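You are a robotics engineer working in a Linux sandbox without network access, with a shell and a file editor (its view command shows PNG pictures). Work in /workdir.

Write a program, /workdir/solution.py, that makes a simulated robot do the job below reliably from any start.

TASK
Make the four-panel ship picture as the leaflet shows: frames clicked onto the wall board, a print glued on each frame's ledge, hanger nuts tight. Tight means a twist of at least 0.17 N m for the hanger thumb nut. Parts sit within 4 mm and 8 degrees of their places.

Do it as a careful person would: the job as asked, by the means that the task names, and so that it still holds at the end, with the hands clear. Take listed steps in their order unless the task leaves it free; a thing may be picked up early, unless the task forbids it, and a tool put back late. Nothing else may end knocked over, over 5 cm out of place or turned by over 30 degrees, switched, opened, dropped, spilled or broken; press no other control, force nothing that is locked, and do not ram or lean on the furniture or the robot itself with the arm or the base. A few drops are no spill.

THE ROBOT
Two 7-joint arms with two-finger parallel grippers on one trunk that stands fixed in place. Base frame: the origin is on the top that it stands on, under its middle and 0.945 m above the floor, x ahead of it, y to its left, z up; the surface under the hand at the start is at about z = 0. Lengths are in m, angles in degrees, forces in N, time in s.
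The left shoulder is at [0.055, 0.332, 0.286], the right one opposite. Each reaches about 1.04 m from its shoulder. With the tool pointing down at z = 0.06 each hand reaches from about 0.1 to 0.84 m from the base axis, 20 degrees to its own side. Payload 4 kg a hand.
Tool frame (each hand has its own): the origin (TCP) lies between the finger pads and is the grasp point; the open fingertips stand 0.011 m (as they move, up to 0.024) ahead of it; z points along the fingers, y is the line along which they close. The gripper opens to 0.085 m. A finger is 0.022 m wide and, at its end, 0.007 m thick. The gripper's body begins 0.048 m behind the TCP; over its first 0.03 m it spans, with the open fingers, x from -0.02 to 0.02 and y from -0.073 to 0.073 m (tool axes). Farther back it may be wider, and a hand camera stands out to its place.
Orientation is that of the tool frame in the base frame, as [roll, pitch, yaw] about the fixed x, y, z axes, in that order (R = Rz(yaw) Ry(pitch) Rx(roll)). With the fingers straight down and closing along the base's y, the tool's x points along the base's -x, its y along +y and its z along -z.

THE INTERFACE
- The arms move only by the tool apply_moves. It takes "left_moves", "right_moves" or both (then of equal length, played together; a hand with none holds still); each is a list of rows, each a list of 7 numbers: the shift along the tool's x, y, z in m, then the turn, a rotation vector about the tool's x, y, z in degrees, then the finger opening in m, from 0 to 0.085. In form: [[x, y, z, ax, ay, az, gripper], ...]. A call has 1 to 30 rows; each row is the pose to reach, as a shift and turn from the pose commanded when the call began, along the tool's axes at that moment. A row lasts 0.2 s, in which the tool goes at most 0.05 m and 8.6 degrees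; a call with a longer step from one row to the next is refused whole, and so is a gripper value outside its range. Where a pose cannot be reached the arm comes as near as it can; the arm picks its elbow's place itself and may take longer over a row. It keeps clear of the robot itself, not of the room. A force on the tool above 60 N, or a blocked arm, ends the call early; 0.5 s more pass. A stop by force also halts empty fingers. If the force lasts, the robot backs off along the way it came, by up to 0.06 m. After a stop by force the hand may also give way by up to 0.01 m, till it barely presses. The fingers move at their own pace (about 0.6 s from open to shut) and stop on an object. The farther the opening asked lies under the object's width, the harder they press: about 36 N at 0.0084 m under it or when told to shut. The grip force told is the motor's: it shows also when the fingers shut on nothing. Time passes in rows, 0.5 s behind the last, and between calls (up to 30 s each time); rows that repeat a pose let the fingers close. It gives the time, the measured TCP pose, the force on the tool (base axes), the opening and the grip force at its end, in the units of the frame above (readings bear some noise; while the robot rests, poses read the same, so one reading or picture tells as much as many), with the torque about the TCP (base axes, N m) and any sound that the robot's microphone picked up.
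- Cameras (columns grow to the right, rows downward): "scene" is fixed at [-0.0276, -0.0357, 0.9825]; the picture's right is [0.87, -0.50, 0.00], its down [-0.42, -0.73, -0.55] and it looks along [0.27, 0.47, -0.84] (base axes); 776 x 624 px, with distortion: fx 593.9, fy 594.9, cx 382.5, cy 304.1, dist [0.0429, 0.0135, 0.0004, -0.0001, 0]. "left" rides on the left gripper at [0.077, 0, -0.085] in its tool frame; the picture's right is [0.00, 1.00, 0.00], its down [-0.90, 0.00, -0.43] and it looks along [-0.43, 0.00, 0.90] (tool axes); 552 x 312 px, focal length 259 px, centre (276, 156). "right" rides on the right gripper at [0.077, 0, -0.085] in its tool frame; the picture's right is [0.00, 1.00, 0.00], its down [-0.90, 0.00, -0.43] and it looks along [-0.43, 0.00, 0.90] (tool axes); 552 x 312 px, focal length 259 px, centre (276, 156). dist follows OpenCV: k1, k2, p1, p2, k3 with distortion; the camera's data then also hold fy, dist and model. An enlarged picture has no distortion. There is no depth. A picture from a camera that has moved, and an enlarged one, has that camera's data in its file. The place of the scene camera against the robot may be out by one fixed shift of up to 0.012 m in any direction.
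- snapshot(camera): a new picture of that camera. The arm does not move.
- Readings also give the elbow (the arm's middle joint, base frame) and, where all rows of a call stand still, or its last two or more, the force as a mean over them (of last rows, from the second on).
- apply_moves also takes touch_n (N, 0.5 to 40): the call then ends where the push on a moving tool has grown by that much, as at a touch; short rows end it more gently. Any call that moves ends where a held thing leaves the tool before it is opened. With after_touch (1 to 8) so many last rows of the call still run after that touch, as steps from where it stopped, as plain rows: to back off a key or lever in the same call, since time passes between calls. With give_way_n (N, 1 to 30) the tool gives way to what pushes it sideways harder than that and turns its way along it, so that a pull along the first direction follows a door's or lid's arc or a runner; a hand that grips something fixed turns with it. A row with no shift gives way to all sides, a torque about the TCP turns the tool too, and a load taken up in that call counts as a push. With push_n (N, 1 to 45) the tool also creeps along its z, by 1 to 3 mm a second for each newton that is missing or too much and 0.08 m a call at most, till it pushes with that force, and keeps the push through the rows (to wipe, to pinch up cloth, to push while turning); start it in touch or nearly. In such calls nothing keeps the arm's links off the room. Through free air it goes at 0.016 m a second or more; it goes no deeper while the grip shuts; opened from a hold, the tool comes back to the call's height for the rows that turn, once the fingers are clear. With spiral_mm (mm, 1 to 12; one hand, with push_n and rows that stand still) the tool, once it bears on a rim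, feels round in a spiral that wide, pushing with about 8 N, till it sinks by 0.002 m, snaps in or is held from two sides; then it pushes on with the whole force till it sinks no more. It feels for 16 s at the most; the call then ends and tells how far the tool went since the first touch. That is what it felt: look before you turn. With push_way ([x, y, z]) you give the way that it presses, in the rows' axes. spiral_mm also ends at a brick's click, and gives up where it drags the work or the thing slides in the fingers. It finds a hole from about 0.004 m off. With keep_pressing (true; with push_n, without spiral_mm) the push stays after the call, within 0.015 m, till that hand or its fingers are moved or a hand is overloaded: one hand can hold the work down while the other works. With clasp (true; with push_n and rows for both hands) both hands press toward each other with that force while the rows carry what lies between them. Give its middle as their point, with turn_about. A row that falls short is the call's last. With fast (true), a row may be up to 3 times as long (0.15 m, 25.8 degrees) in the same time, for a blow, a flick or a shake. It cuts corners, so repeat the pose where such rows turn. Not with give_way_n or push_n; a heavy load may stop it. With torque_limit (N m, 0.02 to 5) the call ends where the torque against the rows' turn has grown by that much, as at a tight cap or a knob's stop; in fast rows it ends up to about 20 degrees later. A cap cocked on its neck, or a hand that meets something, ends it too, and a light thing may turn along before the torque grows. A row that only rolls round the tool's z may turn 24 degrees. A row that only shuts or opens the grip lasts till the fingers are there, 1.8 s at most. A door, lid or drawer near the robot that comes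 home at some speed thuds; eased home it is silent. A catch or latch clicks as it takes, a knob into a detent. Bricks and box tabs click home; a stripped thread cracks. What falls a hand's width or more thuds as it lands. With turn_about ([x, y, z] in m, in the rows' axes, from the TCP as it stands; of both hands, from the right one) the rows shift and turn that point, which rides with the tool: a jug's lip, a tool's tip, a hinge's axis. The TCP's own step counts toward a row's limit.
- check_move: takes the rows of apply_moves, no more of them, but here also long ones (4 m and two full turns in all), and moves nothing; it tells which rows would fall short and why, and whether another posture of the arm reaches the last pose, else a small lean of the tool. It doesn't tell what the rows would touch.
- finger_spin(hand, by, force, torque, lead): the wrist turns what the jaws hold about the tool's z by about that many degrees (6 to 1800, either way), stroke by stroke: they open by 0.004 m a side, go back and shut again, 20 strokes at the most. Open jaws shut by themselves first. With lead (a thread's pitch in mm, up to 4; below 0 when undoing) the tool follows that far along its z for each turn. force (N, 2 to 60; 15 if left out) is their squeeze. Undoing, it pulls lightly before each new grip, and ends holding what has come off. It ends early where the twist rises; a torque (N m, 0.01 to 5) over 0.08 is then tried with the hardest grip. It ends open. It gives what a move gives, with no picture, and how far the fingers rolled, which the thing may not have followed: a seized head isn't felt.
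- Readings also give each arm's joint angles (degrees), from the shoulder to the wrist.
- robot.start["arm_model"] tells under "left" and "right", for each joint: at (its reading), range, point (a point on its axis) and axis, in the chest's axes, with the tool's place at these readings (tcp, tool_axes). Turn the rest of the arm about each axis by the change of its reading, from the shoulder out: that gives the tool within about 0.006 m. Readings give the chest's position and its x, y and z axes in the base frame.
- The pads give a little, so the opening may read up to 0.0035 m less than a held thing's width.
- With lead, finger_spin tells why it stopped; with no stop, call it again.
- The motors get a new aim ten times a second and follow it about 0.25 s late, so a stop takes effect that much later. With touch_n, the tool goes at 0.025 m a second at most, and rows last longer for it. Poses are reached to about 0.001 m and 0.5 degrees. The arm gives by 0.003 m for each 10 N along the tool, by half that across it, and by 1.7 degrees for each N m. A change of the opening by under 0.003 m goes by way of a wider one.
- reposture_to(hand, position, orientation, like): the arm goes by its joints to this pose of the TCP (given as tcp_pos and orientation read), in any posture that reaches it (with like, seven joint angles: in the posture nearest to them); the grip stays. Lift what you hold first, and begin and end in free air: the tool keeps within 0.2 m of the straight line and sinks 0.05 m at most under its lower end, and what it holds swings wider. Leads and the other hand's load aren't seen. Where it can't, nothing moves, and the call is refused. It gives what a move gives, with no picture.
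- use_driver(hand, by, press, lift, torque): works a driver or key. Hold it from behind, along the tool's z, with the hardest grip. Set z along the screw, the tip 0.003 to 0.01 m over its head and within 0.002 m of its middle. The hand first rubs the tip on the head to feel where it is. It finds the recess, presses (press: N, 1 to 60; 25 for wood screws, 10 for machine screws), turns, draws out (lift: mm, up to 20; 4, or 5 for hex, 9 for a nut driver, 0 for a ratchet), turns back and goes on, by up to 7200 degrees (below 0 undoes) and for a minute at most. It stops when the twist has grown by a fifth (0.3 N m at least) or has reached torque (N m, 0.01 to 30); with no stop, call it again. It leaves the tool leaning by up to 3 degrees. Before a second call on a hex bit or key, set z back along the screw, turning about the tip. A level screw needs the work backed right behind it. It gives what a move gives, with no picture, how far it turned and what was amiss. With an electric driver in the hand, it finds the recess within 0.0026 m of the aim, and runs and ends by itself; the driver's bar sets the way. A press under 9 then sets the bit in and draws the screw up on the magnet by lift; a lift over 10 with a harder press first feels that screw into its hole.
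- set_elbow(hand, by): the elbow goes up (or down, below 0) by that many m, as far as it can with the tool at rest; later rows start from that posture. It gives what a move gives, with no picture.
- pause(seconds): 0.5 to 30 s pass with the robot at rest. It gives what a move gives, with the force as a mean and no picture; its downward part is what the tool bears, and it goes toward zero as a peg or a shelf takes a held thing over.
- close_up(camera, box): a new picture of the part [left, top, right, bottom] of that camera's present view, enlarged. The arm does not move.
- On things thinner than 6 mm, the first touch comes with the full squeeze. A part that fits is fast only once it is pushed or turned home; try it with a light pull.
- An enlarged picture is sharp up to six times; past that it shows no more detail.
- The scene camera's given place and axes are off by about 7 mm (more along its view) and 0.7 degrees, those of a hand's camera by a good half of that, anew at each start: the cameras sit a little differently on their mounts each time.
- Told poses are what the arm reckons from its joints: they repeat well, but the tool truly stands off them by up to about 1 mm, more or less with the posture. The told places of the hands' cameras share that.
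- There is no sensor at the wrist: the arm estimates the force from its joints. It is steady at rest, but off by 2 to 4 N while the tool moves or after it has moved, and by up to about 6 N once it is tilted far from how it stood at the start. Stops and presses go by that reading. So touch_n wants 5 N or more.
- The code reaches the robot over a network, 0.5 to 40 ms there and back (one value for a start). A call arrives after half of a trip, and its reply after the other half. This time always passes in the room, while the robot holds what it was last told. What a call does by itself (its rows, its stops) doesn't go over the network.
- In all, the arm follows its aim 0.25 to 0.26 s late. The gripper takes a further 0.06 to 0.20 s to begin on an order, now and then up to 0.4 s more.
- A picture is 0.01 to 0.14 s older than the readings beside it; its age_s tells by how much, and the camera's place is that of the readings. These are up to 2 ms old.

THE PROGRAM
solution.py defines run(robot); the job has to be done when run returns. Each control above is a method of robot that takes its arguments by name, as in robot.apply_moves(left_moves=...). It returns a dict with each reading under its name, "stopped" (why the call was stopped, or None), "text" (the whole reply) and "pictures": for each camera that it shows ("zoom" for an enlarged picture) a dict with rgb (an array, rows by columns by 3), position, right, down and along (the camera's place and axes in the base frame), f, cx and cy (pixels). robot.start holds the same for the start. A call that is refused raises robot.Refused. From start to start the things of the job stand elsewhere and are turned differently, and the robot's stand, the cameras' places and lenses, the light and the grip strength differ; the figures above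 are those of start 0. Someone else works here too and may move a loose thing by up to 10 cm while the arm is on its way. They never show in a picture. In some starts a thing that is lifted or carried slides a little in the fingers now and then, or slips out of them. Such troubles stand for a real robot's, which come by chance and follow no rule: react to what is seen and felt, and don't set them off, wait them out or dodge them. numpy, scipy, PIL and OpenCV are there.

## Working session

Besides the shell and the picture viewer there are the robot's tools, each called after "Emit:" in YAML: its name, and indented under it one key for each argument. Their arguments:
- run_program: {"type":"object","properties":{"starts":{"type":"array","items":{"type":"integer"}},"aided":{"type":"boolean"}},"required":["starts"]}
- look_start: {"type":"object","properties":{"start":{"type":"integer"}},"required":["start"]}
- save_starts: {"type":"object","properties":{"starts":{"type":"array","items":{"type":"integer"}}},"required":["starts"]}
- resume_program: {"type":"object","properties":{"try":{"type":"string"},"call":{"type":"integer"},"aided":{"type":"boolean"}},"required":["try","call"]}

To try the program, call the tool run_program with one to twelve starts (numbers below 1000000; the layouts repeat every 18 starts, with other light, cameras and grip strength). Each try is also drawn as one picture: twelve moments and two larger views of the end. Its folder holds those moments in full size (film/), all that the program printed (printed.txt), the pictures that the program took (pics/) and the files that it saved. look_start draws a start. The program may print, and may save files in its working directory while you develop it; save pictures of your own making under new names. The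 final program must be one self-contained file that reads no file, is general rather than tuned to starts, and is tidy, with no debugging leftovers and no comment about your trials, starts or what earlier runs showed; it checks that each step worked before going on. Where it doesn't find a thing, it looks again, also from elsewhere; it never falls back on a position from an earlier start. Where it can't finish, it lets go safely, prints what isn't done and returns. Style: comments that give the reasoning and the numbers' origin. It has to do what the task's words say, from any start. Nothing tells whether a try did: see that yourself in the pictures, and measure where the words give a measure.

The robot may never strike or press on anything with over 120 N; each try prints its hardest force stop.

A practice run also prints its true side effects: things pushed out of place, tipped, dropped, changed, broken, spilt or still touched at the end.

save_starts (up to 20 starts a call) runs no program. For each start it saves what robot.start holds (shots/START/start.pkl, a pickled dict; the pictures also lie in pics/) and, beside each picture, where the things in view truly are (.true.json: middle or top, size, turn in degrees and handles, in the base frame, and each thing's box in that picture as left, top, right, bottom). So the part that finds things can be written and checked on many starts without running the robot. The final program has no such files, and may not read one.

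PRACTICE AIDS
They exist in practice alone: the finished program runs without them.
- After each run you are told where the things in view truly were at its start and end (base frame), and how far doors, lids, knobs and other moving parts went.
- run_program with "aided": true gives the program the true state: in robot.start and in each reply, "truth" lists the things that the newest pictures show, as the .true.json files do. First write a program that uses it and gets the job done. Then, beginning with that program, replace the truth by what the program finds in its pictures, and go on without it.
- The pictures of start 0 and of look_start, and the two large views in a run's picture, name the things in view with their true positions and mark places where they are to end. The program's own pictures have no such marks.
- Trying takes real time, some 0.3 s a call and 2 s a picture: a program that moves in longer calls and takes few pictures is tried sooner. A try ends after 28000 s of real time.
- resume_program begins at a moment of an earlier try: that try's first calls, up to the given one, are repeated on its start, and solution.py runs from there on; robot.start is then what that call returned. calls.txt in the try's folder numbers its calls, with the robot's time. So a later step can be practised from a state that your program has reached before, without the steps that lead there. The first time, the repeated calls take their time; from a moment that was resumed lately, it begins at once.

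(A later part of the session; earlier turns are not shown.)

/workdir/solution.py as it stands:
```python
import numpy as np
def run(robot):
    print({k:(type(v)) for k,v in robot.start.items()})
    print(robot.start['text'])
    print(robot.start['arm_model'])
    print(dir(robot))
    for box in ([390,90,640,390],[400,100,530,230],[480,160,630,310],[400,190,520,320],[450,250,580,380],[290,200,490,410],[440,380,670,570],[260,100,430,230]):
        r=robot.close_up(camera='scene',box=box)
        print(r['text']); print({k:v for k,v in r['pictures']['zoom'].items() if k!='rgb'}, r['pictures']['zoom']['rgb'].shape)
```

```bash
cd /workdir; ls -R runs/002_start0; cat runs/002_start0/printed.txt | cut -c1-3000 | head -40; cat runs/002_start0/calls.txt
```

```text
runs/002_start0:
calls.txt
film
film.png
pics
printed.txt
solution.py

runs/002_start0/film:
00_0s.png
01_0s.png
02_0s.png
03_0s.png
04_0s.png
05_0s.png
06_0s.png
07_0s.png
08_0s.png
09_0s.png
10_0s.png
11_0s.png

runs/002_start0/pics:
000_left.json
000_left.png
000_right.json
000_right.png
000_scene.json
000_scene.png
001_zoom.json
001_zoom.png
002_zoom.json
002_zoom.png
003_zoom.json
003_zoom.png
004_zoom.json
004_zoom.png
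005_zoom.json
005_zoom.png
006_zoom.json
006_zoom.png
007_zoom.json
007_zoom.png
008_zoom.json
008_zoom.png
{'stopped': <class 'NoneType'>, 'text': <class 'str'>, 'time_s': <class 'float'>, 'left_tcp_pos': <class 'list'>, 'left_orientation': <class 'list'>, 'left_ft_force': <class 'list'>, 'left_ft_torque': <class 'list'>, 'left_gripper_width': <class 'float'>, 'left_grip_force': <class 'float'>, 'left_joint angles': <class 'list'>, 'left_elbow': <class 'list'>, 'right_tcp_pos': <class 'list'>, 'right_orientation': <class 'list'>, 'right_ft_force': <class 'list'>, 'right_ft_torque': <class 'list'>, 'right_gripper_width': <class 'float'>, 'right_grip_force': <class 'float'>, 'right_joint angles': <class 'list'>, 'right_elbow': <class 'list'>, 'chest position': <class 'list'>, 'chest axes': <class 'list'>, 'truth': <class 'list'>, 'pictures': <class 'dict'>, 'arm_model': <class 'dict'>}
time_s: 0.0
left_tcp_pos: [0.0698, 0.6799, 0.3283]
left_orientation: [-180.0, 0.0, -179.9]
left_ft_force: [0.0, 0.0, 0.0]
left_ft_torque: [0.0, 0.0, 0.0]
left_gripper_width: 0.085
left_grip_force: 0.1
left_joint angles: [-70.0, 5.6, 20.9, 96.9, -2.0, 77.9, -88.9]
left_elbow: [0.0703, 0.373, 0.7041]
right_tcp_pos: [0.3718, 0.0573, 0.3003]
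right_orientation: [179.9, 0.0, 179.9]
right_ft_force: [0.0, 0.0, 0.0]
right_ft_torque: [0.0, 0.0, 0.0]
right_gripper_width: 0.085
right_grip_force: 0.0
right_joint angles: [52.2, 26.4, 2.0, 73.3, -1.0, 80.3, 129.7]
right_elbow: [0.1791, -0.1859, 0.663]
chest position: [-0.0002, 0.0, 0.2858]
chest axes: [[1.0, -0.0004, 0.0], [0.0004, 1.0, 0.0], [0.0, 0.0, 1.0]]
{'left': {'at': [-69.98, 5.59, 20.91, 96.92, -2.03, 77.87, -88.88], 'range': [[-175.0, 175.0], [-126.0, 126.0], [-175.0, 175.0], [2.0, 145.0], [-175.0, 175.0], [-117.0, 117.0], [-175.0, 175.0]], 'point': [[0.06, 0.33, -0.1283], [0.0549, 0.3318, 0.0], [0.056, 0.3533, 0.2094], [0.0694, 0.3726, 0.4186], [0.0714, 0.5764, 0.3745], [0.0694, 0.68, 0.3522], [0.0695, 0.6799, 0.1848]], 'axis': [[0.0, 0.0, -1.0], [-0.9396, 0.3424, 0.0], [0.0333, 0.0915, 0.9952], [-0.9993, -0.0138, 0.0347], [-0.0208, 0.9774, -0.2103], [-0.9998, -0.0213, 0.0001], [-0.0001, -0.0001, -1.0]], 'slides': [False, False, False, False, False, False, False], 'tcp': [0.0695, 0.6799, 0.0427], 'tool_axes': [[-1.0, -0.0017, 0.0001], [-0.0017, 1.0, -0.0001], [-0.0001, -0.0001, -1.0]]}, 'right': {'at': [52.22, 26.37, 2.05, 73.31, -1.01, 80.3, 129.75], 'range': [[-175.0, 175.0], [-126.0, 126.0], [-175.0, 175.0], [2.0, 145.0], [-175.0, 175.0], [-117.0, 117.0], [-175.0, 175.0]], 'point': [[0.06, -0.33, -0.1283], [0.0642, -0.3333, 0.0], [0.1265, -0.2634, 0.1885], [0.1788, -0.1854, 0.3769], [0.3054, -0.0234, 0.3418], [0.372, 0.0569, 0.3241], [0.3718, 0.0573, 0.1566]], 'axis': [[0.0, 0.0, 1.0], [-0.7904, 0.6126, 0.0], [-0.2721, -0.351, -0.896], [-0.7703, 0.6375, -0.0159], [-0.6306, -0.7577, 0.1678], [-0.7685, 0.6399, 0.0015], [0.0007, -0.0015, 1.0]], 'slides': [False, False, False, False, False, False, False], 'tcp': [0.3717, 0.0575, 0.0146], 'tool_axes': [[-1.0,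 0.0007, 0.0007], [0.0007, 1.0, 0.0015], [-0.0007, 0.0015, -1.0]]}}
['Refused', '__class__', '__delattr__', '__dict__', '__dir__', '__doc__', '__eq__', '__firstlineno__', '__format__', '__ge__', '__getattr__', '__getattribute__', '__getstate__', '__gt__', '__hash__', '__init__', '__init_subclass__', '__le__', '__lt__', '__module__', '__ne__', '__new__', '__reduce__', '__reduce_ex__', '__repr__', '__setattr__', '__sizeof__', '__static_attributes__', '__str__', '__subclasshook__', '__weakref__', '_answer', '_n', 'start']
2.11 times; it has an f, cx and cy of its own
{'position': array([-0.0276, -0.0357,  0.9825]), 'right': array([ 0.8683, -0.4961,  0.    ]), 'down': array([-0.4154, -0.727 , -0.5467]), 'along': array([ 0.2712,  0.4747, -0.8373]), 'f': 1251.5, 'cx': 111.1, 'cy': 447.9, 'age_s': 0.023} (628, 776, 3)
4.87 times; it has an f, cx and cy of its own
{'position': array([-0.0276, -0.0357,  0.9825]), 'right': array([ 0.8683, -0.4961,  0.    ]), 'down': array([-0.4154, -0.727 , -0.5467]), 'along': array([ 0.2712,  0.4747, -0.8373]), 'f': 2893.2, 'cx': -12.7, 'cy': 987.9, 'age_s': 0.053} (628, 776, 3)
4.21 times; it has an f, cx and cy of its own
{'position': array([-0.0276, -0.0357,  0.9825]), 'right': array([ 0.8683, -0.4961,  0.    ]), 'down': array([-0.4154, -0.727 , -0.5467]), 'along': array([ 0.2712,  0.4747, -0.8373]), 'f': 2501.6, 'cx': -334.0, 'cy': 603.8, 'age_s': 0.04} (628, 776, 3)
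4.85 times; it has an f, cx and cy of its own
{'position': array([-0.0276, -0.0357,  0.9825]), 'right': array([ 0.8683, -0.4961,  0.    ]), 'down': array([-0.4154, -0.727 , -0.5467]), 'along': array([ 0.2712,  0.4747, -0.8373]), 'f': 2878.7, 'cx': 12.9, 'cy': 551.4, 'age_s': 0.026} (628, 776, 3)
4.85 times; it has an f, cx and cy of its own
{'position': array([-0.0276, -0.0357,  0.9825]), 'right': array([ 0.8683, -0.4961,  0.    ]), 'down': array([-0.4154, -0.727 , -0.5467]), 'along': array([ 0.2712,  0.4747, -0.8373]), 'f': 2878.7, 'cx': -251.8, 'cy': 261.6, 'age_s': 0.046} (628, 776, 3)
3.00 times; it has an f, cx and cy of its own
{'position': array([-0.0276, -0.0357,  0.9825]), 'right': array([ 0.8683, -0.4961,  0.    ]), 'down': array([-0.4154, -0.727 , -0.5467]), 'along': array([ 0.2712,  0.4747, -0.8373]), 'f': 1782.7, 'cx': 365.4, 'cy': 311.5, 'age_s': 0.033} (628, 776, 3)
3.34 times; it has an f, cx and cy of its own
{'position': array([-0.0276, -0.0357,  0.9825]), 'right': array([ 0.8683, -0.4961,  0.    ]), 'down': array([-0.4154, -0.727 , -0.5467]), 'along': array([ 0.2712,  0.4747, -0.8373]), 'f': 1984.9, 'cx': -182.3, 'cy': -250.2, 'age_s': 0.053} (628, 776, 3)
4.57 times; it has an f, cx and cy of its own
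{'position': array([-0.0276, -0.0357,  0.9825]), 'right': array([ 0.8683, -0.4961,  0.    ]), 'down': array([-0.4154, -0.727 , -0.5467]), 'along': array([ 0.2712,  0.4747, -0.8373]), 'f': 2716.6, 'cx': 558.9, 'cy': 946.6, 'age_s': 0.039} (628, 776, 3)
1 0.0 s close_up
2 0.1 s close_up
3 0.1 s close_up
4 0.1 s close_up
5 0.1 s close_up
6 0.1 s close_up
7 0.2 s close_up
8 0.2 s close_up
```

View /workdir/runs/002_start0/film.png

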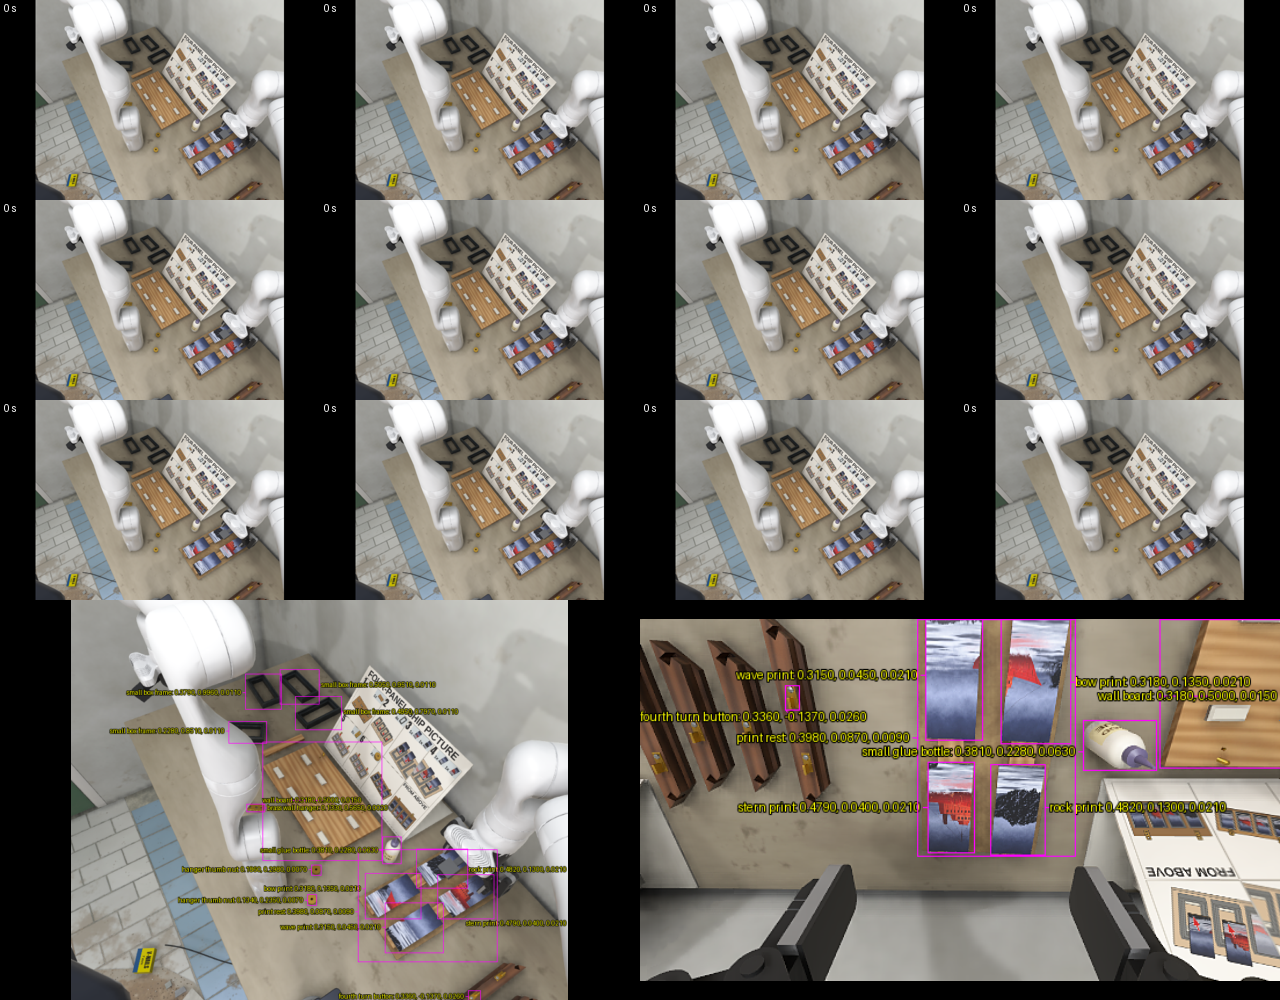

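View /workdir/runs/002_start0/pics/001_zoom.png

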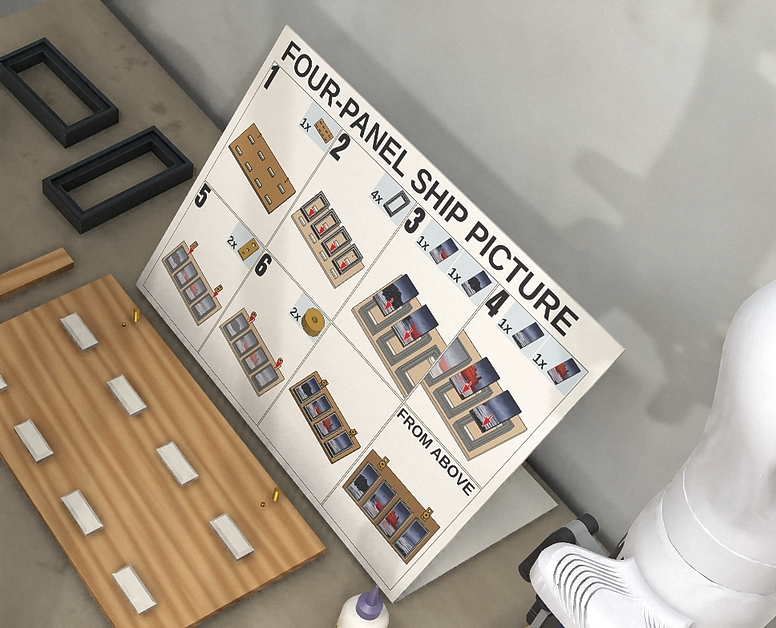

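View /workdir/runs/002_start0/pics/006_zoom.png

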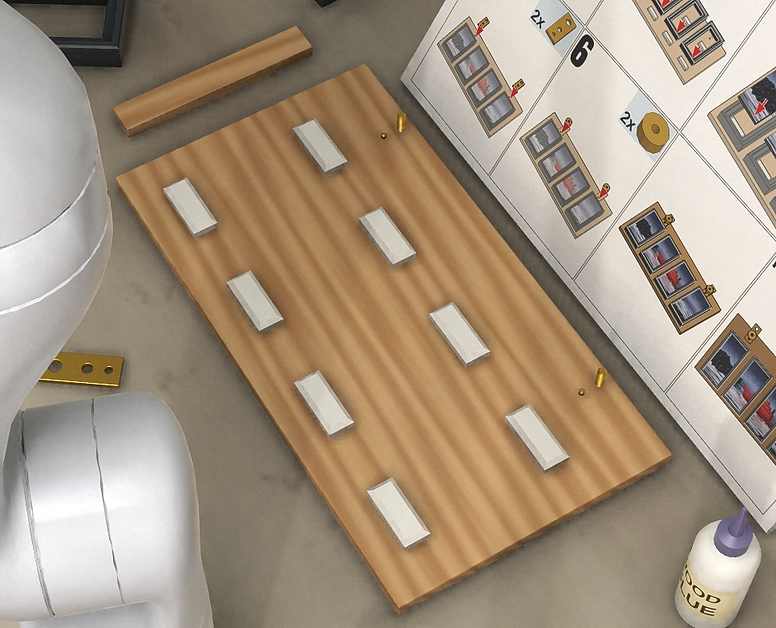

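```bash
cd /workdir; mkdir -p dev v; cat > dev/cam.py <<'EOF'
import json, numpy as np, cv2
def load(p):
    c=json.load(open(p[:-4]+'.json')); c={k:(np.array(v) if isinstance(v,list) else v) for k,v in c.items()}
    c['rgb']=cv2.imread(p)[:,:,::-1].copy(); return c
def proj(c,P):
    P=np.asarray(P,float); d=P-c['position']
    z=d@c['along']; x=d@c['right']/z; y=d@c['down']/z
    if 'dist' in c:
        k1,k2,p1,p2,k3=c['dist']; r2=x*x+y*y; s=1+k1*r2+k2*r2*r2+k3*r2**3
        x,y=x*s+2*p1*x*y+p2*(r2+2*x*x), y*s+p1*(r2+2*y*y)+2*p2*x*y
    return np.stack([c['cx']+c['f']*x,c['cy']+c.get('fy',c['f'])*y],-1)
def ray(c,uv):
    uv=np.asarray(uv,float)
    x=(uv[...,0]-c['cx'])/c['f']; y=(uv[...,1]-c['cy'])/c.get('fy',c['f'])
    return x[...,None]*c['right']+y[...,None]*c['down']+c['along']
def onz(c,uv,z):
    d=ray(c,uv); return c['position']+d*((z-c['position'][2])/d[...,2])[...,None]
def ortho(c,x0,x1,y0,y1,z,res):
    # up = +x, left = +y
    xs=np.arange(x1,x0,-res); ys=np.arange(y1,y0,-res)
    X,Y=np.meshgrid(xs,ys,indexing='ij'); uv=proj(c,np.stack([X,Y,np.full_like(X,z)],-1)).astype(np.float32)
    return cv2.remap(c['rgb'],uv[...,0]-0.5,uv[...,1]-0.5,cv2.INTER_CUBIC)
def save(p,im): cv2.imwrite(p,np.ascontiguousarray(im[:,:,::-1]) if im.ndim==3 else im)
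EOF
python3 - <<'EOF'
import sys; sys.path.insert(0,'dev')
from cam import *
c1=load('runs/002_start0/pics/001_zoom.png')
src=np.float32([[287,25],[625,349],[391,602],[136,286]])
W,H=1680,1240
dst=np.float32([[0,0],[W,0],[W,H],[0,H]])
H1=cv2.getPerspectiveTransform(src,dst)
out=cv2.warpPerspective(c1['rgb'],H1,(W,H),flags=cv2.INTER_CUBIC)
for i in (2,3,4,5):
    c=load(f'runs/002_start0/pics/00{i}_zoom.png')
    s=c1['f']/c['f']
    A=np.array([[s,0,c1['cx']-s*c['cx']],[0,s,c1['cy']-s*c['cy']],[0,0,1]])
    w=cv2.warpPerspective(c['rgb'],H1@A,(W,H),flags=cv2.INTER_CUBIC)
    m=cv2.warpPerspective(np.ones(c['rgb'].shape[:2],np.uint8),H1@A,(W,H),flags=cv2.INTER_NEAREST)
    m=cv2.erode(m,np.ones((9,9)))
    out[m>0]=w[m>0]
save('v/leaflet.png',out)
ims=[cv2.resize(cv2.imread(f'shots/{s}/pics/000_scene.png'),(620,500)) for s in range(18)]
for s,im in enumerate(ims): cv2.putText(im,str(s),(5,30),0,1,(0,0,255),2)
for k in range(2):
    cv2.imwrite(f'v/all{k}.jpg',np.vstack([np.hstack(ims[9*k+3*r:9*k+3*r+3]) for r in range(3)]))
EOF
```

```text
(no output)
```

View /workdir/v/leaflet.png

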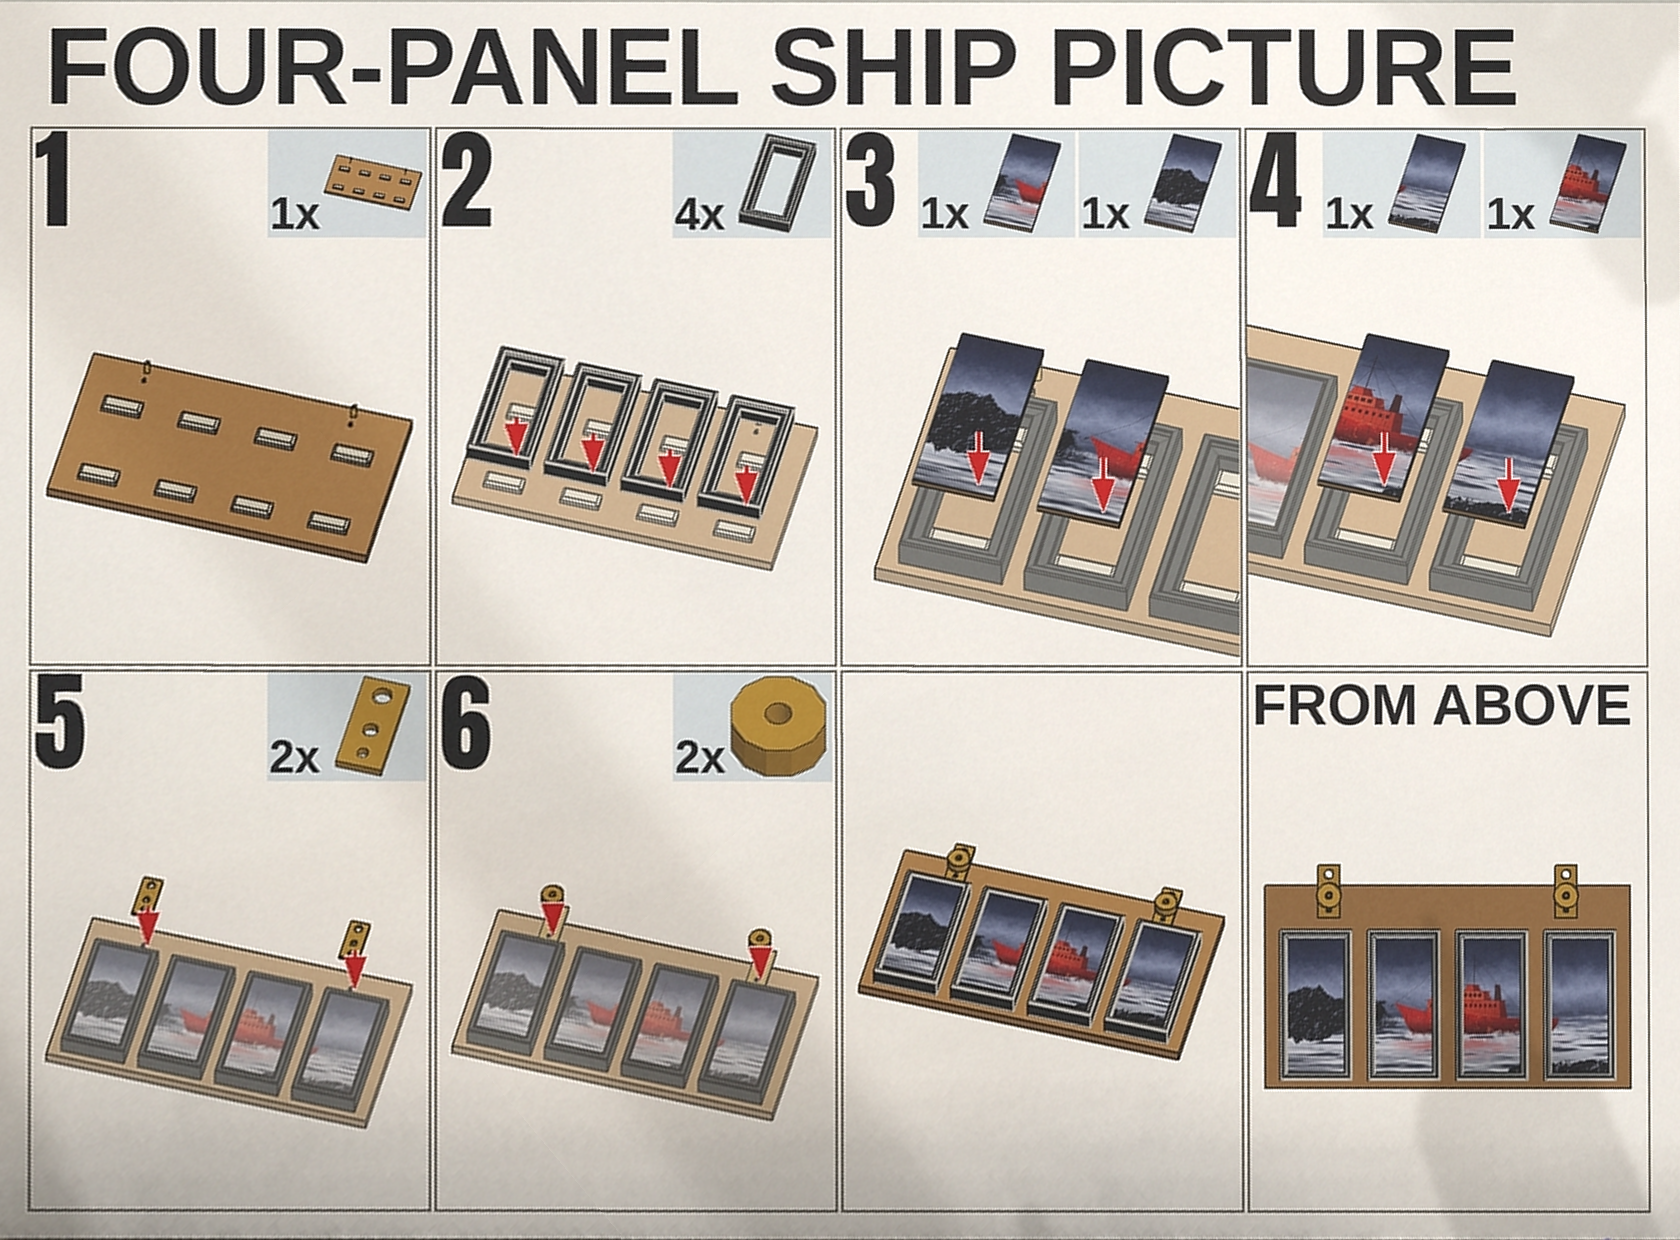

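View /workdir/v/all0.jpg

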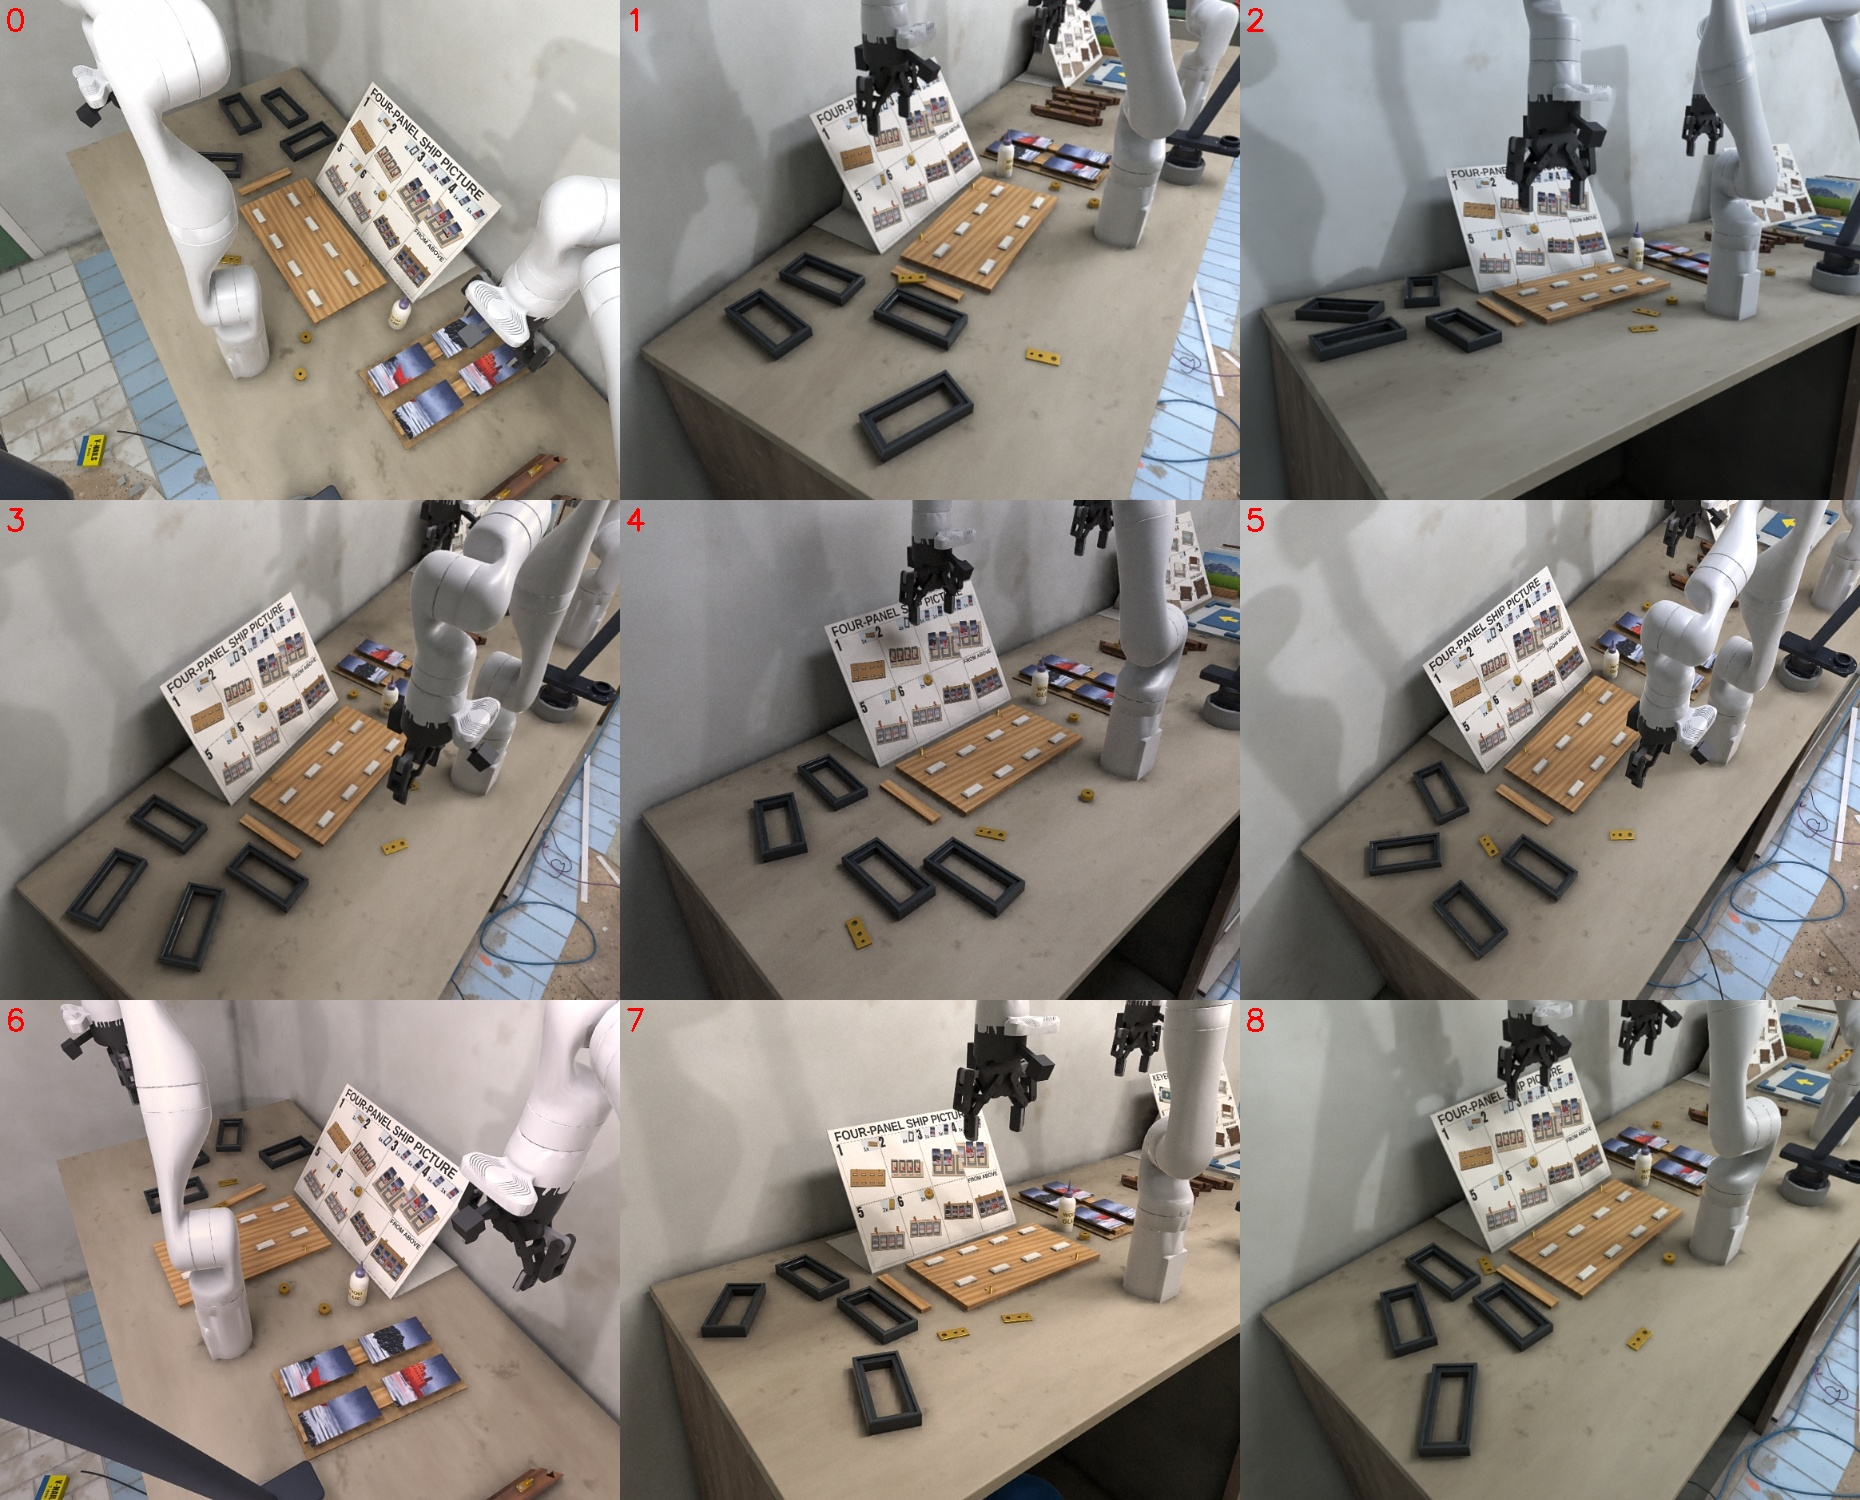

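View /workdir/v/all1.jpg

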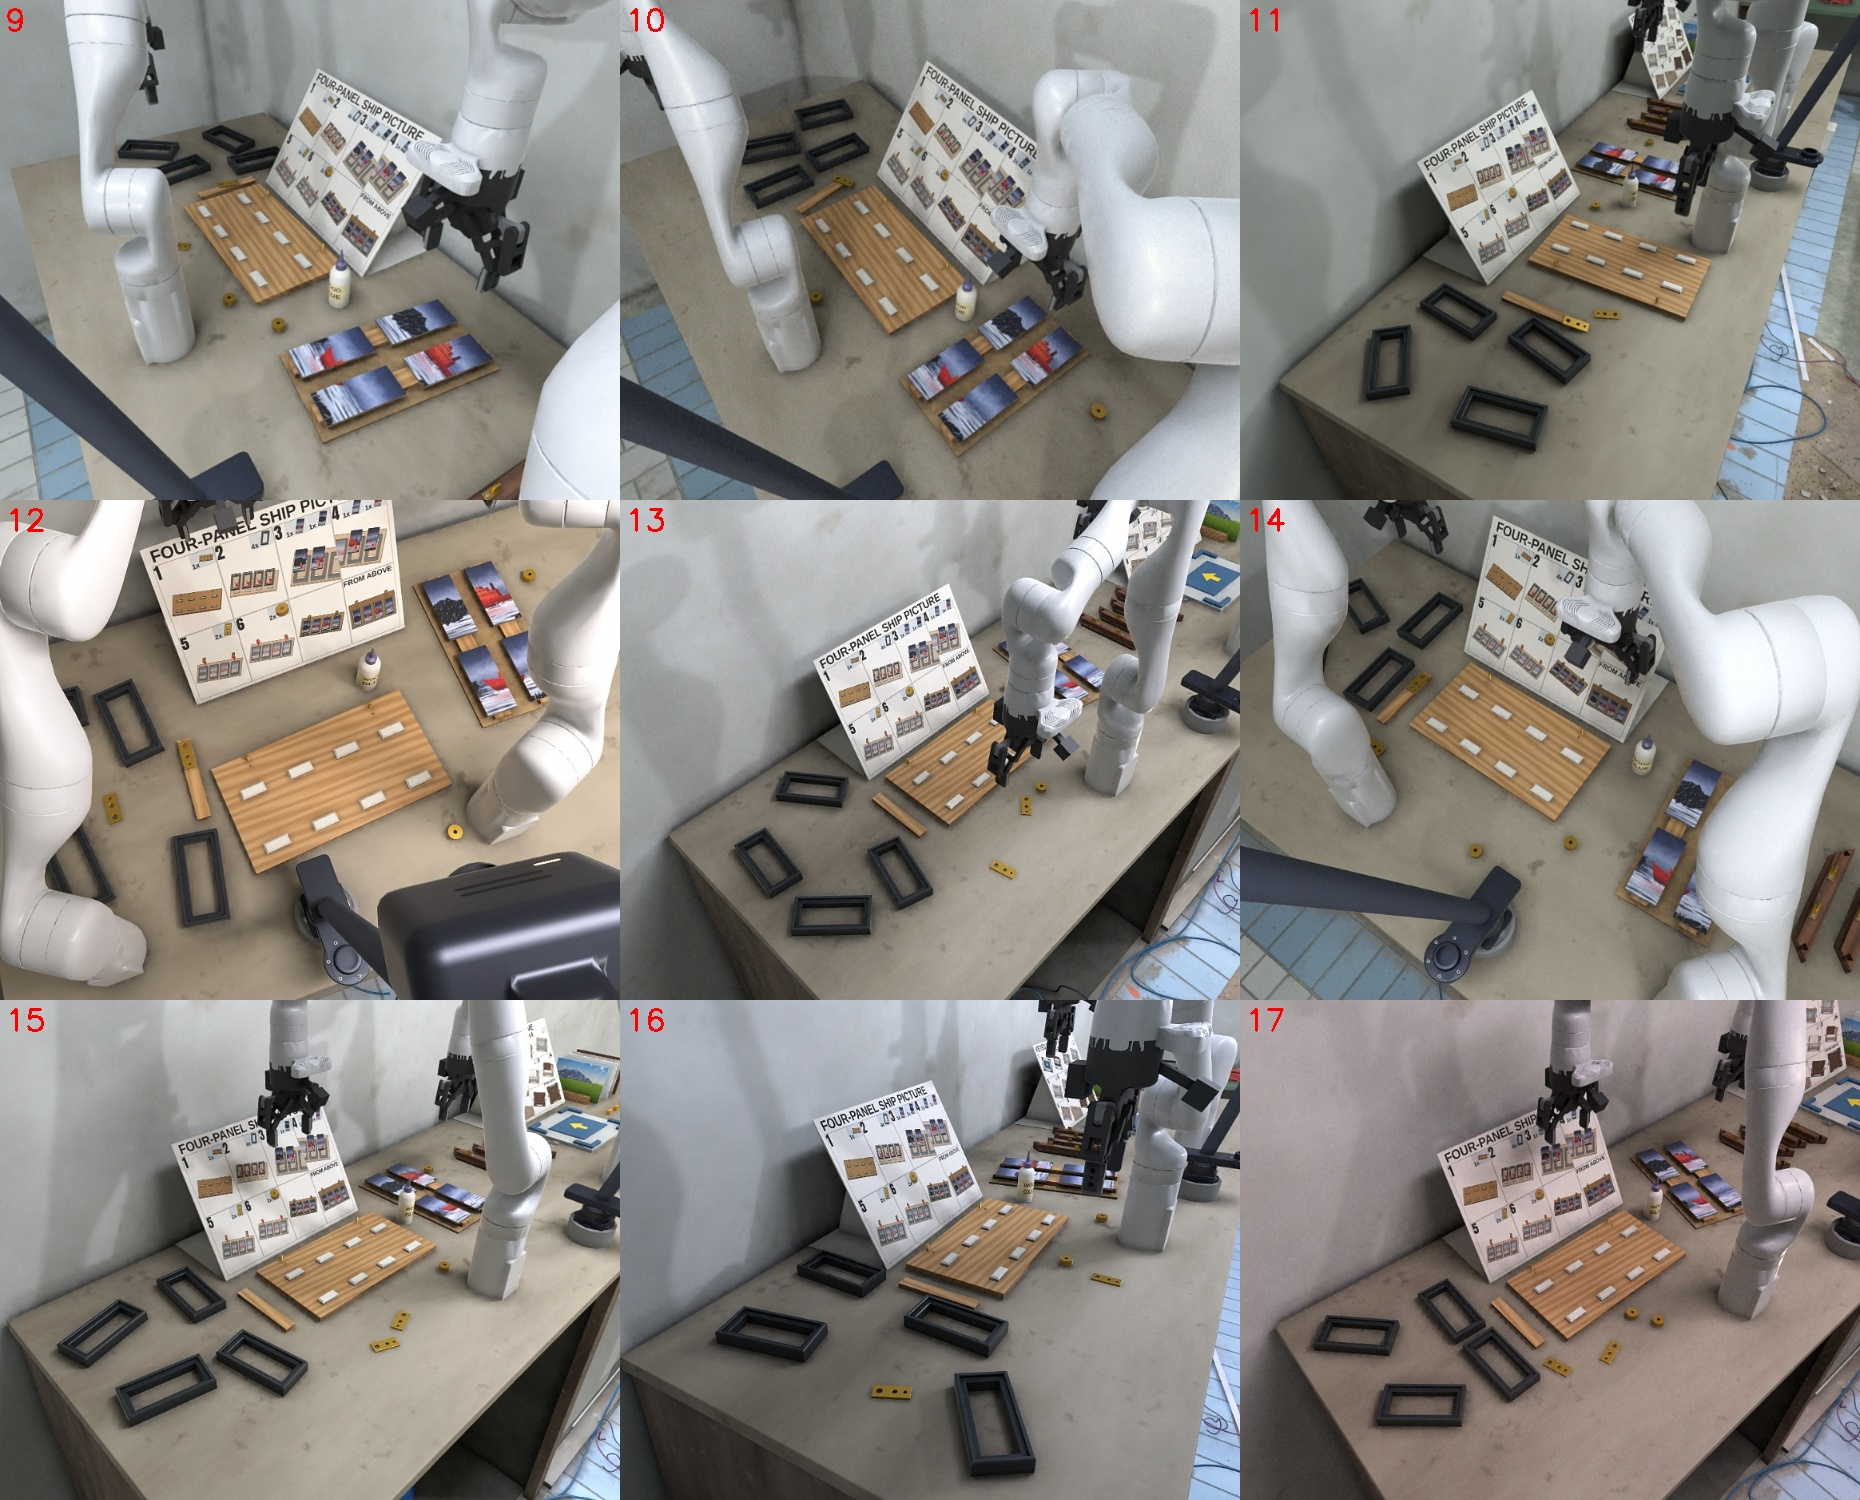

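```bash
cd /workdir
cat > dev/x0.py <<'EOF'
import numpy as np, time, pickle
from scipy.spatial.transform import Rotation as Rot
def Rz(a): return Rot.from_euler('z',a,degrees=True).as_matrix()
def Ry(a): return Rot.from_euler('y',a,degrees=True).as_matrix()
def Rx(a): return Rot.from_euler('x',a,degrees=True).as_matrix()
DOWN=np.diag([-1.,1,-1])
def down(yaw): return Rz(yaw)@DOWN
class Arm:
    def __init__(s,robot,side):
        s.robot=robot; s.side=side; s.take(robot.start); s.g=s.w; s.sync()
    def take(s,r):
        s.r=r; h=s.side
        s.p=np.array(r[h+'_tcp_pos']); s.R=Rot.from_euler('xyz',r[h+'_orientation'],degrees=True).as_matrix()
        s.w=r[h+'_gripper_width']; s.f=np.array(r[h+'_ft_force']); s.q=r[h+'_joint angles']; s.gf=r[h+'_grip_force']; s.tq=r[h+'_ft_torque']
    def sync(s): s.cp=s.p.copy(); s.cR=s.R.copy()
    def rows(s,p,R,g,step=0.045,ang=8,hold=0):
        d=s.cR.T@(np.array(p)-s.cp); rv=Rot.from_matrix(s.cR.T@R).as_rotvec(degrees=True)
        n=max(1,int(np.ceil(max(np.linalg.norm(d)/step,np.linalg.norm(rv)/ang))))
        return [[*map(float,d*min(1,(i+1)/n)),*map(float,rv*min(1,(i+1)/n)),float(g)] for i in range(n+hold)]
    def go(s,p=None,R=None,g=None,step=0.045,ang=8,hold=0,say='',**kw):
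        p=s.cp if p is None else np.array(p,float); R=s.cR if R is None else R; g=s.g if g is None else g
        while True:
            rows=s.rows(p,R,g,step,ang,hold); part=rows[:30]
            t=time.time(); r=s.robot.apply_moves(**{s.side+'_moves':part},**kw); s.take(r); s.g=g
            s.cp=s.cp+s.cR@np.array(part[-1][:3]); s.cR=s.cR@Rot.from_rotvec(part[-1][3:6],degrees=True).as_matrix()
            s.show(say+' [%d rows %.1fs]'%(len(part),time.time()-t))
            if r['stopped'] or 'push_n' in kw: s.sync(); return r
            if len(rows)<=30: return r
    def show(s,say=''):
        r=s.r
        extra=[l for l in r['text'].split('\n') if not l.startswith(('left_','right_','chest','time_s'))]
        print(f"{s.side[0]} t={r['time_s']} {say} p={s.p} err={np.round((s.p-s.cp)*1000,1)} rerr={np.round(Rot.from_matrix(s.R@s.cR.T).as_rotvec(degrees=True),1)} f={s.f} tq={s.tq} w={s.w} gf={s.gf} q={np.round(s.q).astype(int).tolist()} stop={r['stopped']} pics={list(r.get('pictures',{}))} {extra}")
    def snap(s): return s.robot.snapshot(camera=s.side)
    def zoom(s,box): return s.robot.close_up(camera=s.side,box=box)
def things(r,name): return [t for t in r['truth'] if name in t['name']]
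EOF
cat dev/x0.py > solution.py; cat >> solution.py <<'EOF'
def run(robot):
    L=Arm(robot,'left'); R=Arm(robot,'right')
    print(robot.start['truth'])
    r=L.go([0.30,0.55,0.25],down(0)); print(r['text']); print(r.keys())
    t=time.time(); r=L.snap(); print(time.time()-t, r.keys(), r['text']); print(r['truth'])
    L.go([0.33,0.5,0.12]); L.snap()
    t=time.time(); r=L.zoom([0,0,276,156]); print(time.time()-t, r['text'])
    L.go([0.37,0.62,0.06]); L.snap(); L.zoom([184,60,368,164])
    L.go([0.37,0.62,0.15]); L.go([0.40,0.996,0.12],down(0)); L.snap(); L.zoom([138,0,414,156])
    L.go([0.15,0.74,0.06],down(30)); L.snap(); L.zoom([184,60,368,164])
    R.go([0.42,0.08,0.2]); R.snap()
    R.go([0.17,0.22,0.2]); R.snap()
    print(robot.check_move(left_moves=[[0,0,0.0,0,0,0,0.085],[0.0,-0.25,0.0,0,0,0,0.085]]))
EOF
```

```text
(no output)
```

Emit:
run_program:
  starts: [0]
  aided: true

```text
start 0: the program ran to its end; ended at 17 s after 20 calls; force stops 0; side effects: none; picture: runs/003_start0/film.png
truly, at the start (base frame, m): wall board middle [0.318, 0.5, 0.015], turned -90.0 degrees; rock print middle [0.482, 0.13, 0.021], turned -92.0 degrees; bow print middle [0.318, 0.135, 0.021], turned -92.0 degrees; stern print middle [0.479, 0.04, 0.021], turned -92.0 degrees; wave print middle [0.315, 0.045, 0.021], turned -92.0 degrees; brass wall hanger middle [0.133, 0.565, 0.002], turned 54.0 degrees; brass wall hanger middle [0.171, 0.74, 0.002], turned -70.0 degrees; small box frame middle [0.228, 0.851, 0.011], turned -123.0 degrees; small box frame middle [0.379, 0.996, 0.011], turned -2.0 degrees; small box frame middle [0.495, 0.797, 0.011], turned -86.0 degrees; small box frame middle [0.505, 0.951, 0.011], turned 4.0 degrees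; hanger thumb nut middle [0.134, 0.235, 0.007], turned -34.0 degrees; hanger thumb nut middle [0.186, 0.298, 0.007], turned 174.0 degrees; print rest middle [0.398, 0.087, 0.009], turned -92.0 degrees; small glue bottle middle [0.381, 0.228, 0.063], turned -95.0 degrees; fourth turn button middle [0.336, -0.137, 0.026], turned to 0.0 degrees (shut 0.0, open 110.0)
truly, at the end (base frame, m): wall board middle [0.318, 0.5, 0.015], turned -90.0 degrees; rock print middle [0.482, 0.13, 0.021], turned -92.0 degrees; bow print middle [0.318, 0.135, 0.021], turned -92.0 degrees; stern print middle [0.479, 0.04, 0.021], turned -92.0 degrees; wave print middle [0.315, 0.045, 0.021], turned -92.0 degrees; brass wall hanger middle [0.133, 0.565, 0.002], turned 54.0 degrees; brass wall hanger middle [0.171, 0.74, 0.002], turned -70.0 degrees; small box frame middle [0.228, 0.851, 0.011], turned -123.0 degrees; small box frame middle [0.379, 0.996, 0.011], turned -2.0 degrees; small box frame middle [0.495, 0.797, 0.011], turned -86.0 degrees; small box frame middle [0.505, 0.951, 0.011], turned 4.0 degrees; hanger thumb nut middle [0.134, 0.235, 0.007], turned -34.0 degrees; hanger thumb nut middle [0.186, 0.298, 0.007], turned 174.0 degrees; hanger rest middle [0.32, 0.732, 0.005], turned 0.0 degrees; small glue bottle middle [0.381, 0.228, 0.063], turned -95.0 degrees; print rest middle [0.398, 0.087, 0.009], turned -92.0 degrees
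truly, parts that move: fourth turn button turns from 0 (shut) to 110 (open) degrees: 0 at the start, 0 to 0 on the way, 0 at the end
 71, 102] stop=None pics=[] ["right joints allow a turn about the tool's z of: [20.0, -110.0]"]
{'stopped': None, 'text': 'every row is in reach', 'every row is in reach': '', 'truth': [{'name': 'wall board', 'centre': [0.318, 0.5, 0.015], 'size': [0.37, 0.2, 0.03], 'yaw': -90.0, 'tilt': 0, 'foot_top_z': [0.0, 0.03]}, {'name': 'rock print', 'centre': [0.482, 0.13, 0.021], 'size': [0.058, 0.133, 0.005], 'yaw': -92.0, 'tilt': 0, 'foot_top_z': [0.018, 0.023]}, {'name': 'bow print', 'centre': [0.318, 0.135, 0.021], 'size': [0.058, 0.133, 0.005], 'yaw': -92.0, 'tilt': 0, 'foot_top_z': [0.018, 0.023]}, {'name': 'stern print', 'centre': [0.479, 0.04, 0.021], 'size': [0.058, 0.133, 0.005], 'yaw': -92.0, 'tilt': 0, 'foot_top_z': [0.018, 0.023]}, {'name': 'wave print', 'centre': [0.315, 0.045, 0.021], 'size': [0.058, 0.133, 0.005], 'yaw': -92.0, 'tilt': 0, 'foot_top_z': [0.018, 0.023]}, {'name': 'brass wall hanger', 'centre': [0.133, 0.565, 0.002], 'size': [0.022, 0.052, 0.004], 'yaw': 54.0, 'tilt': 0, 'foot_top_z': [0.0, 0.004]}, {'name': 'brass wall hanger', 'centre': [0.171, 0.74, 0.002], 'size': [0.022, 0.052, 0.004], 'yaw': -70.0, 'tilt': 0, 'foot_top_z': [0.0, 0.004]}, {'name': 'small box frame', 'centre': [0.228, 0.851, 0.011], 'size': [0.073, 0.148, 0.022], 'yaw': -123.0, 'tilt': 0, 'foot_top_z': [0.0, 0.022]}, {'name': 'small box frame', 'centre': [0.379, 0.996, 0.011], 'size': [0.073, 0.148, 0.022], 'yaw': -2.0, 'tilt': 0, 'foot_top_z': [0.0, 0.022]}, {'name': 'small box frame', 'centre': [0.495, 0.797, 0.011], 'size': [0.073, 0.148, 0.022], 'yaw': -86.0, 'tilt': 0, 'foot_top_z': [0.0, 0.022]}, {'name': 'small box frame', 'centre': [0.505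, 0.951, 0.011], 'size': [0.073, 0.148, 0.022], 'yaw': 4.0, 'tilt': 0, 'foot_top_z': [0.0, 0.022]}, {'name': 'hanger thumb nut', 'centre': [0.134, 0.235, 0.007], 'size': [0.025, 0.025, 0.014], 'yaw': -34.0, 'tilt': 0, 'foot_top_z': [0.0, 0.014]}, {'name': 'hanger thumb nut', 'centre': [0.186, 0.298, 0.007], 'size': [0.025, 0.025, 0.014], 'yaw': 174.0, 'tilt': 0, 'foot_top_z': [0.0, 0.014]}, {'name': 'hanger rest', 'centre': [0.32, 0.732, 0.005], 'size': [0.15, 0.024, 0.01], 'yaw': 0.0, 'tilt': 0, 'foot_top_z': [0.0, 0.01]}, {'name': 'small glue bottle', 'centre': [0.381, 0.228, 0.063], 'size': [0.038, 0.038, 0.125], 'yaw': -95.0, 'tilt': 0, 'foot_top_z': [0.0, 0.125]}, {'name': 'print rest', 'centre': [0.398, 0.087, 0.009], 'size': [0.17, 0.32, 0.018], 'yaw': -92.0, 'tilt': 0, 'foot_top_z': [0.0, 0.018]}], 'pictures': {}}
```

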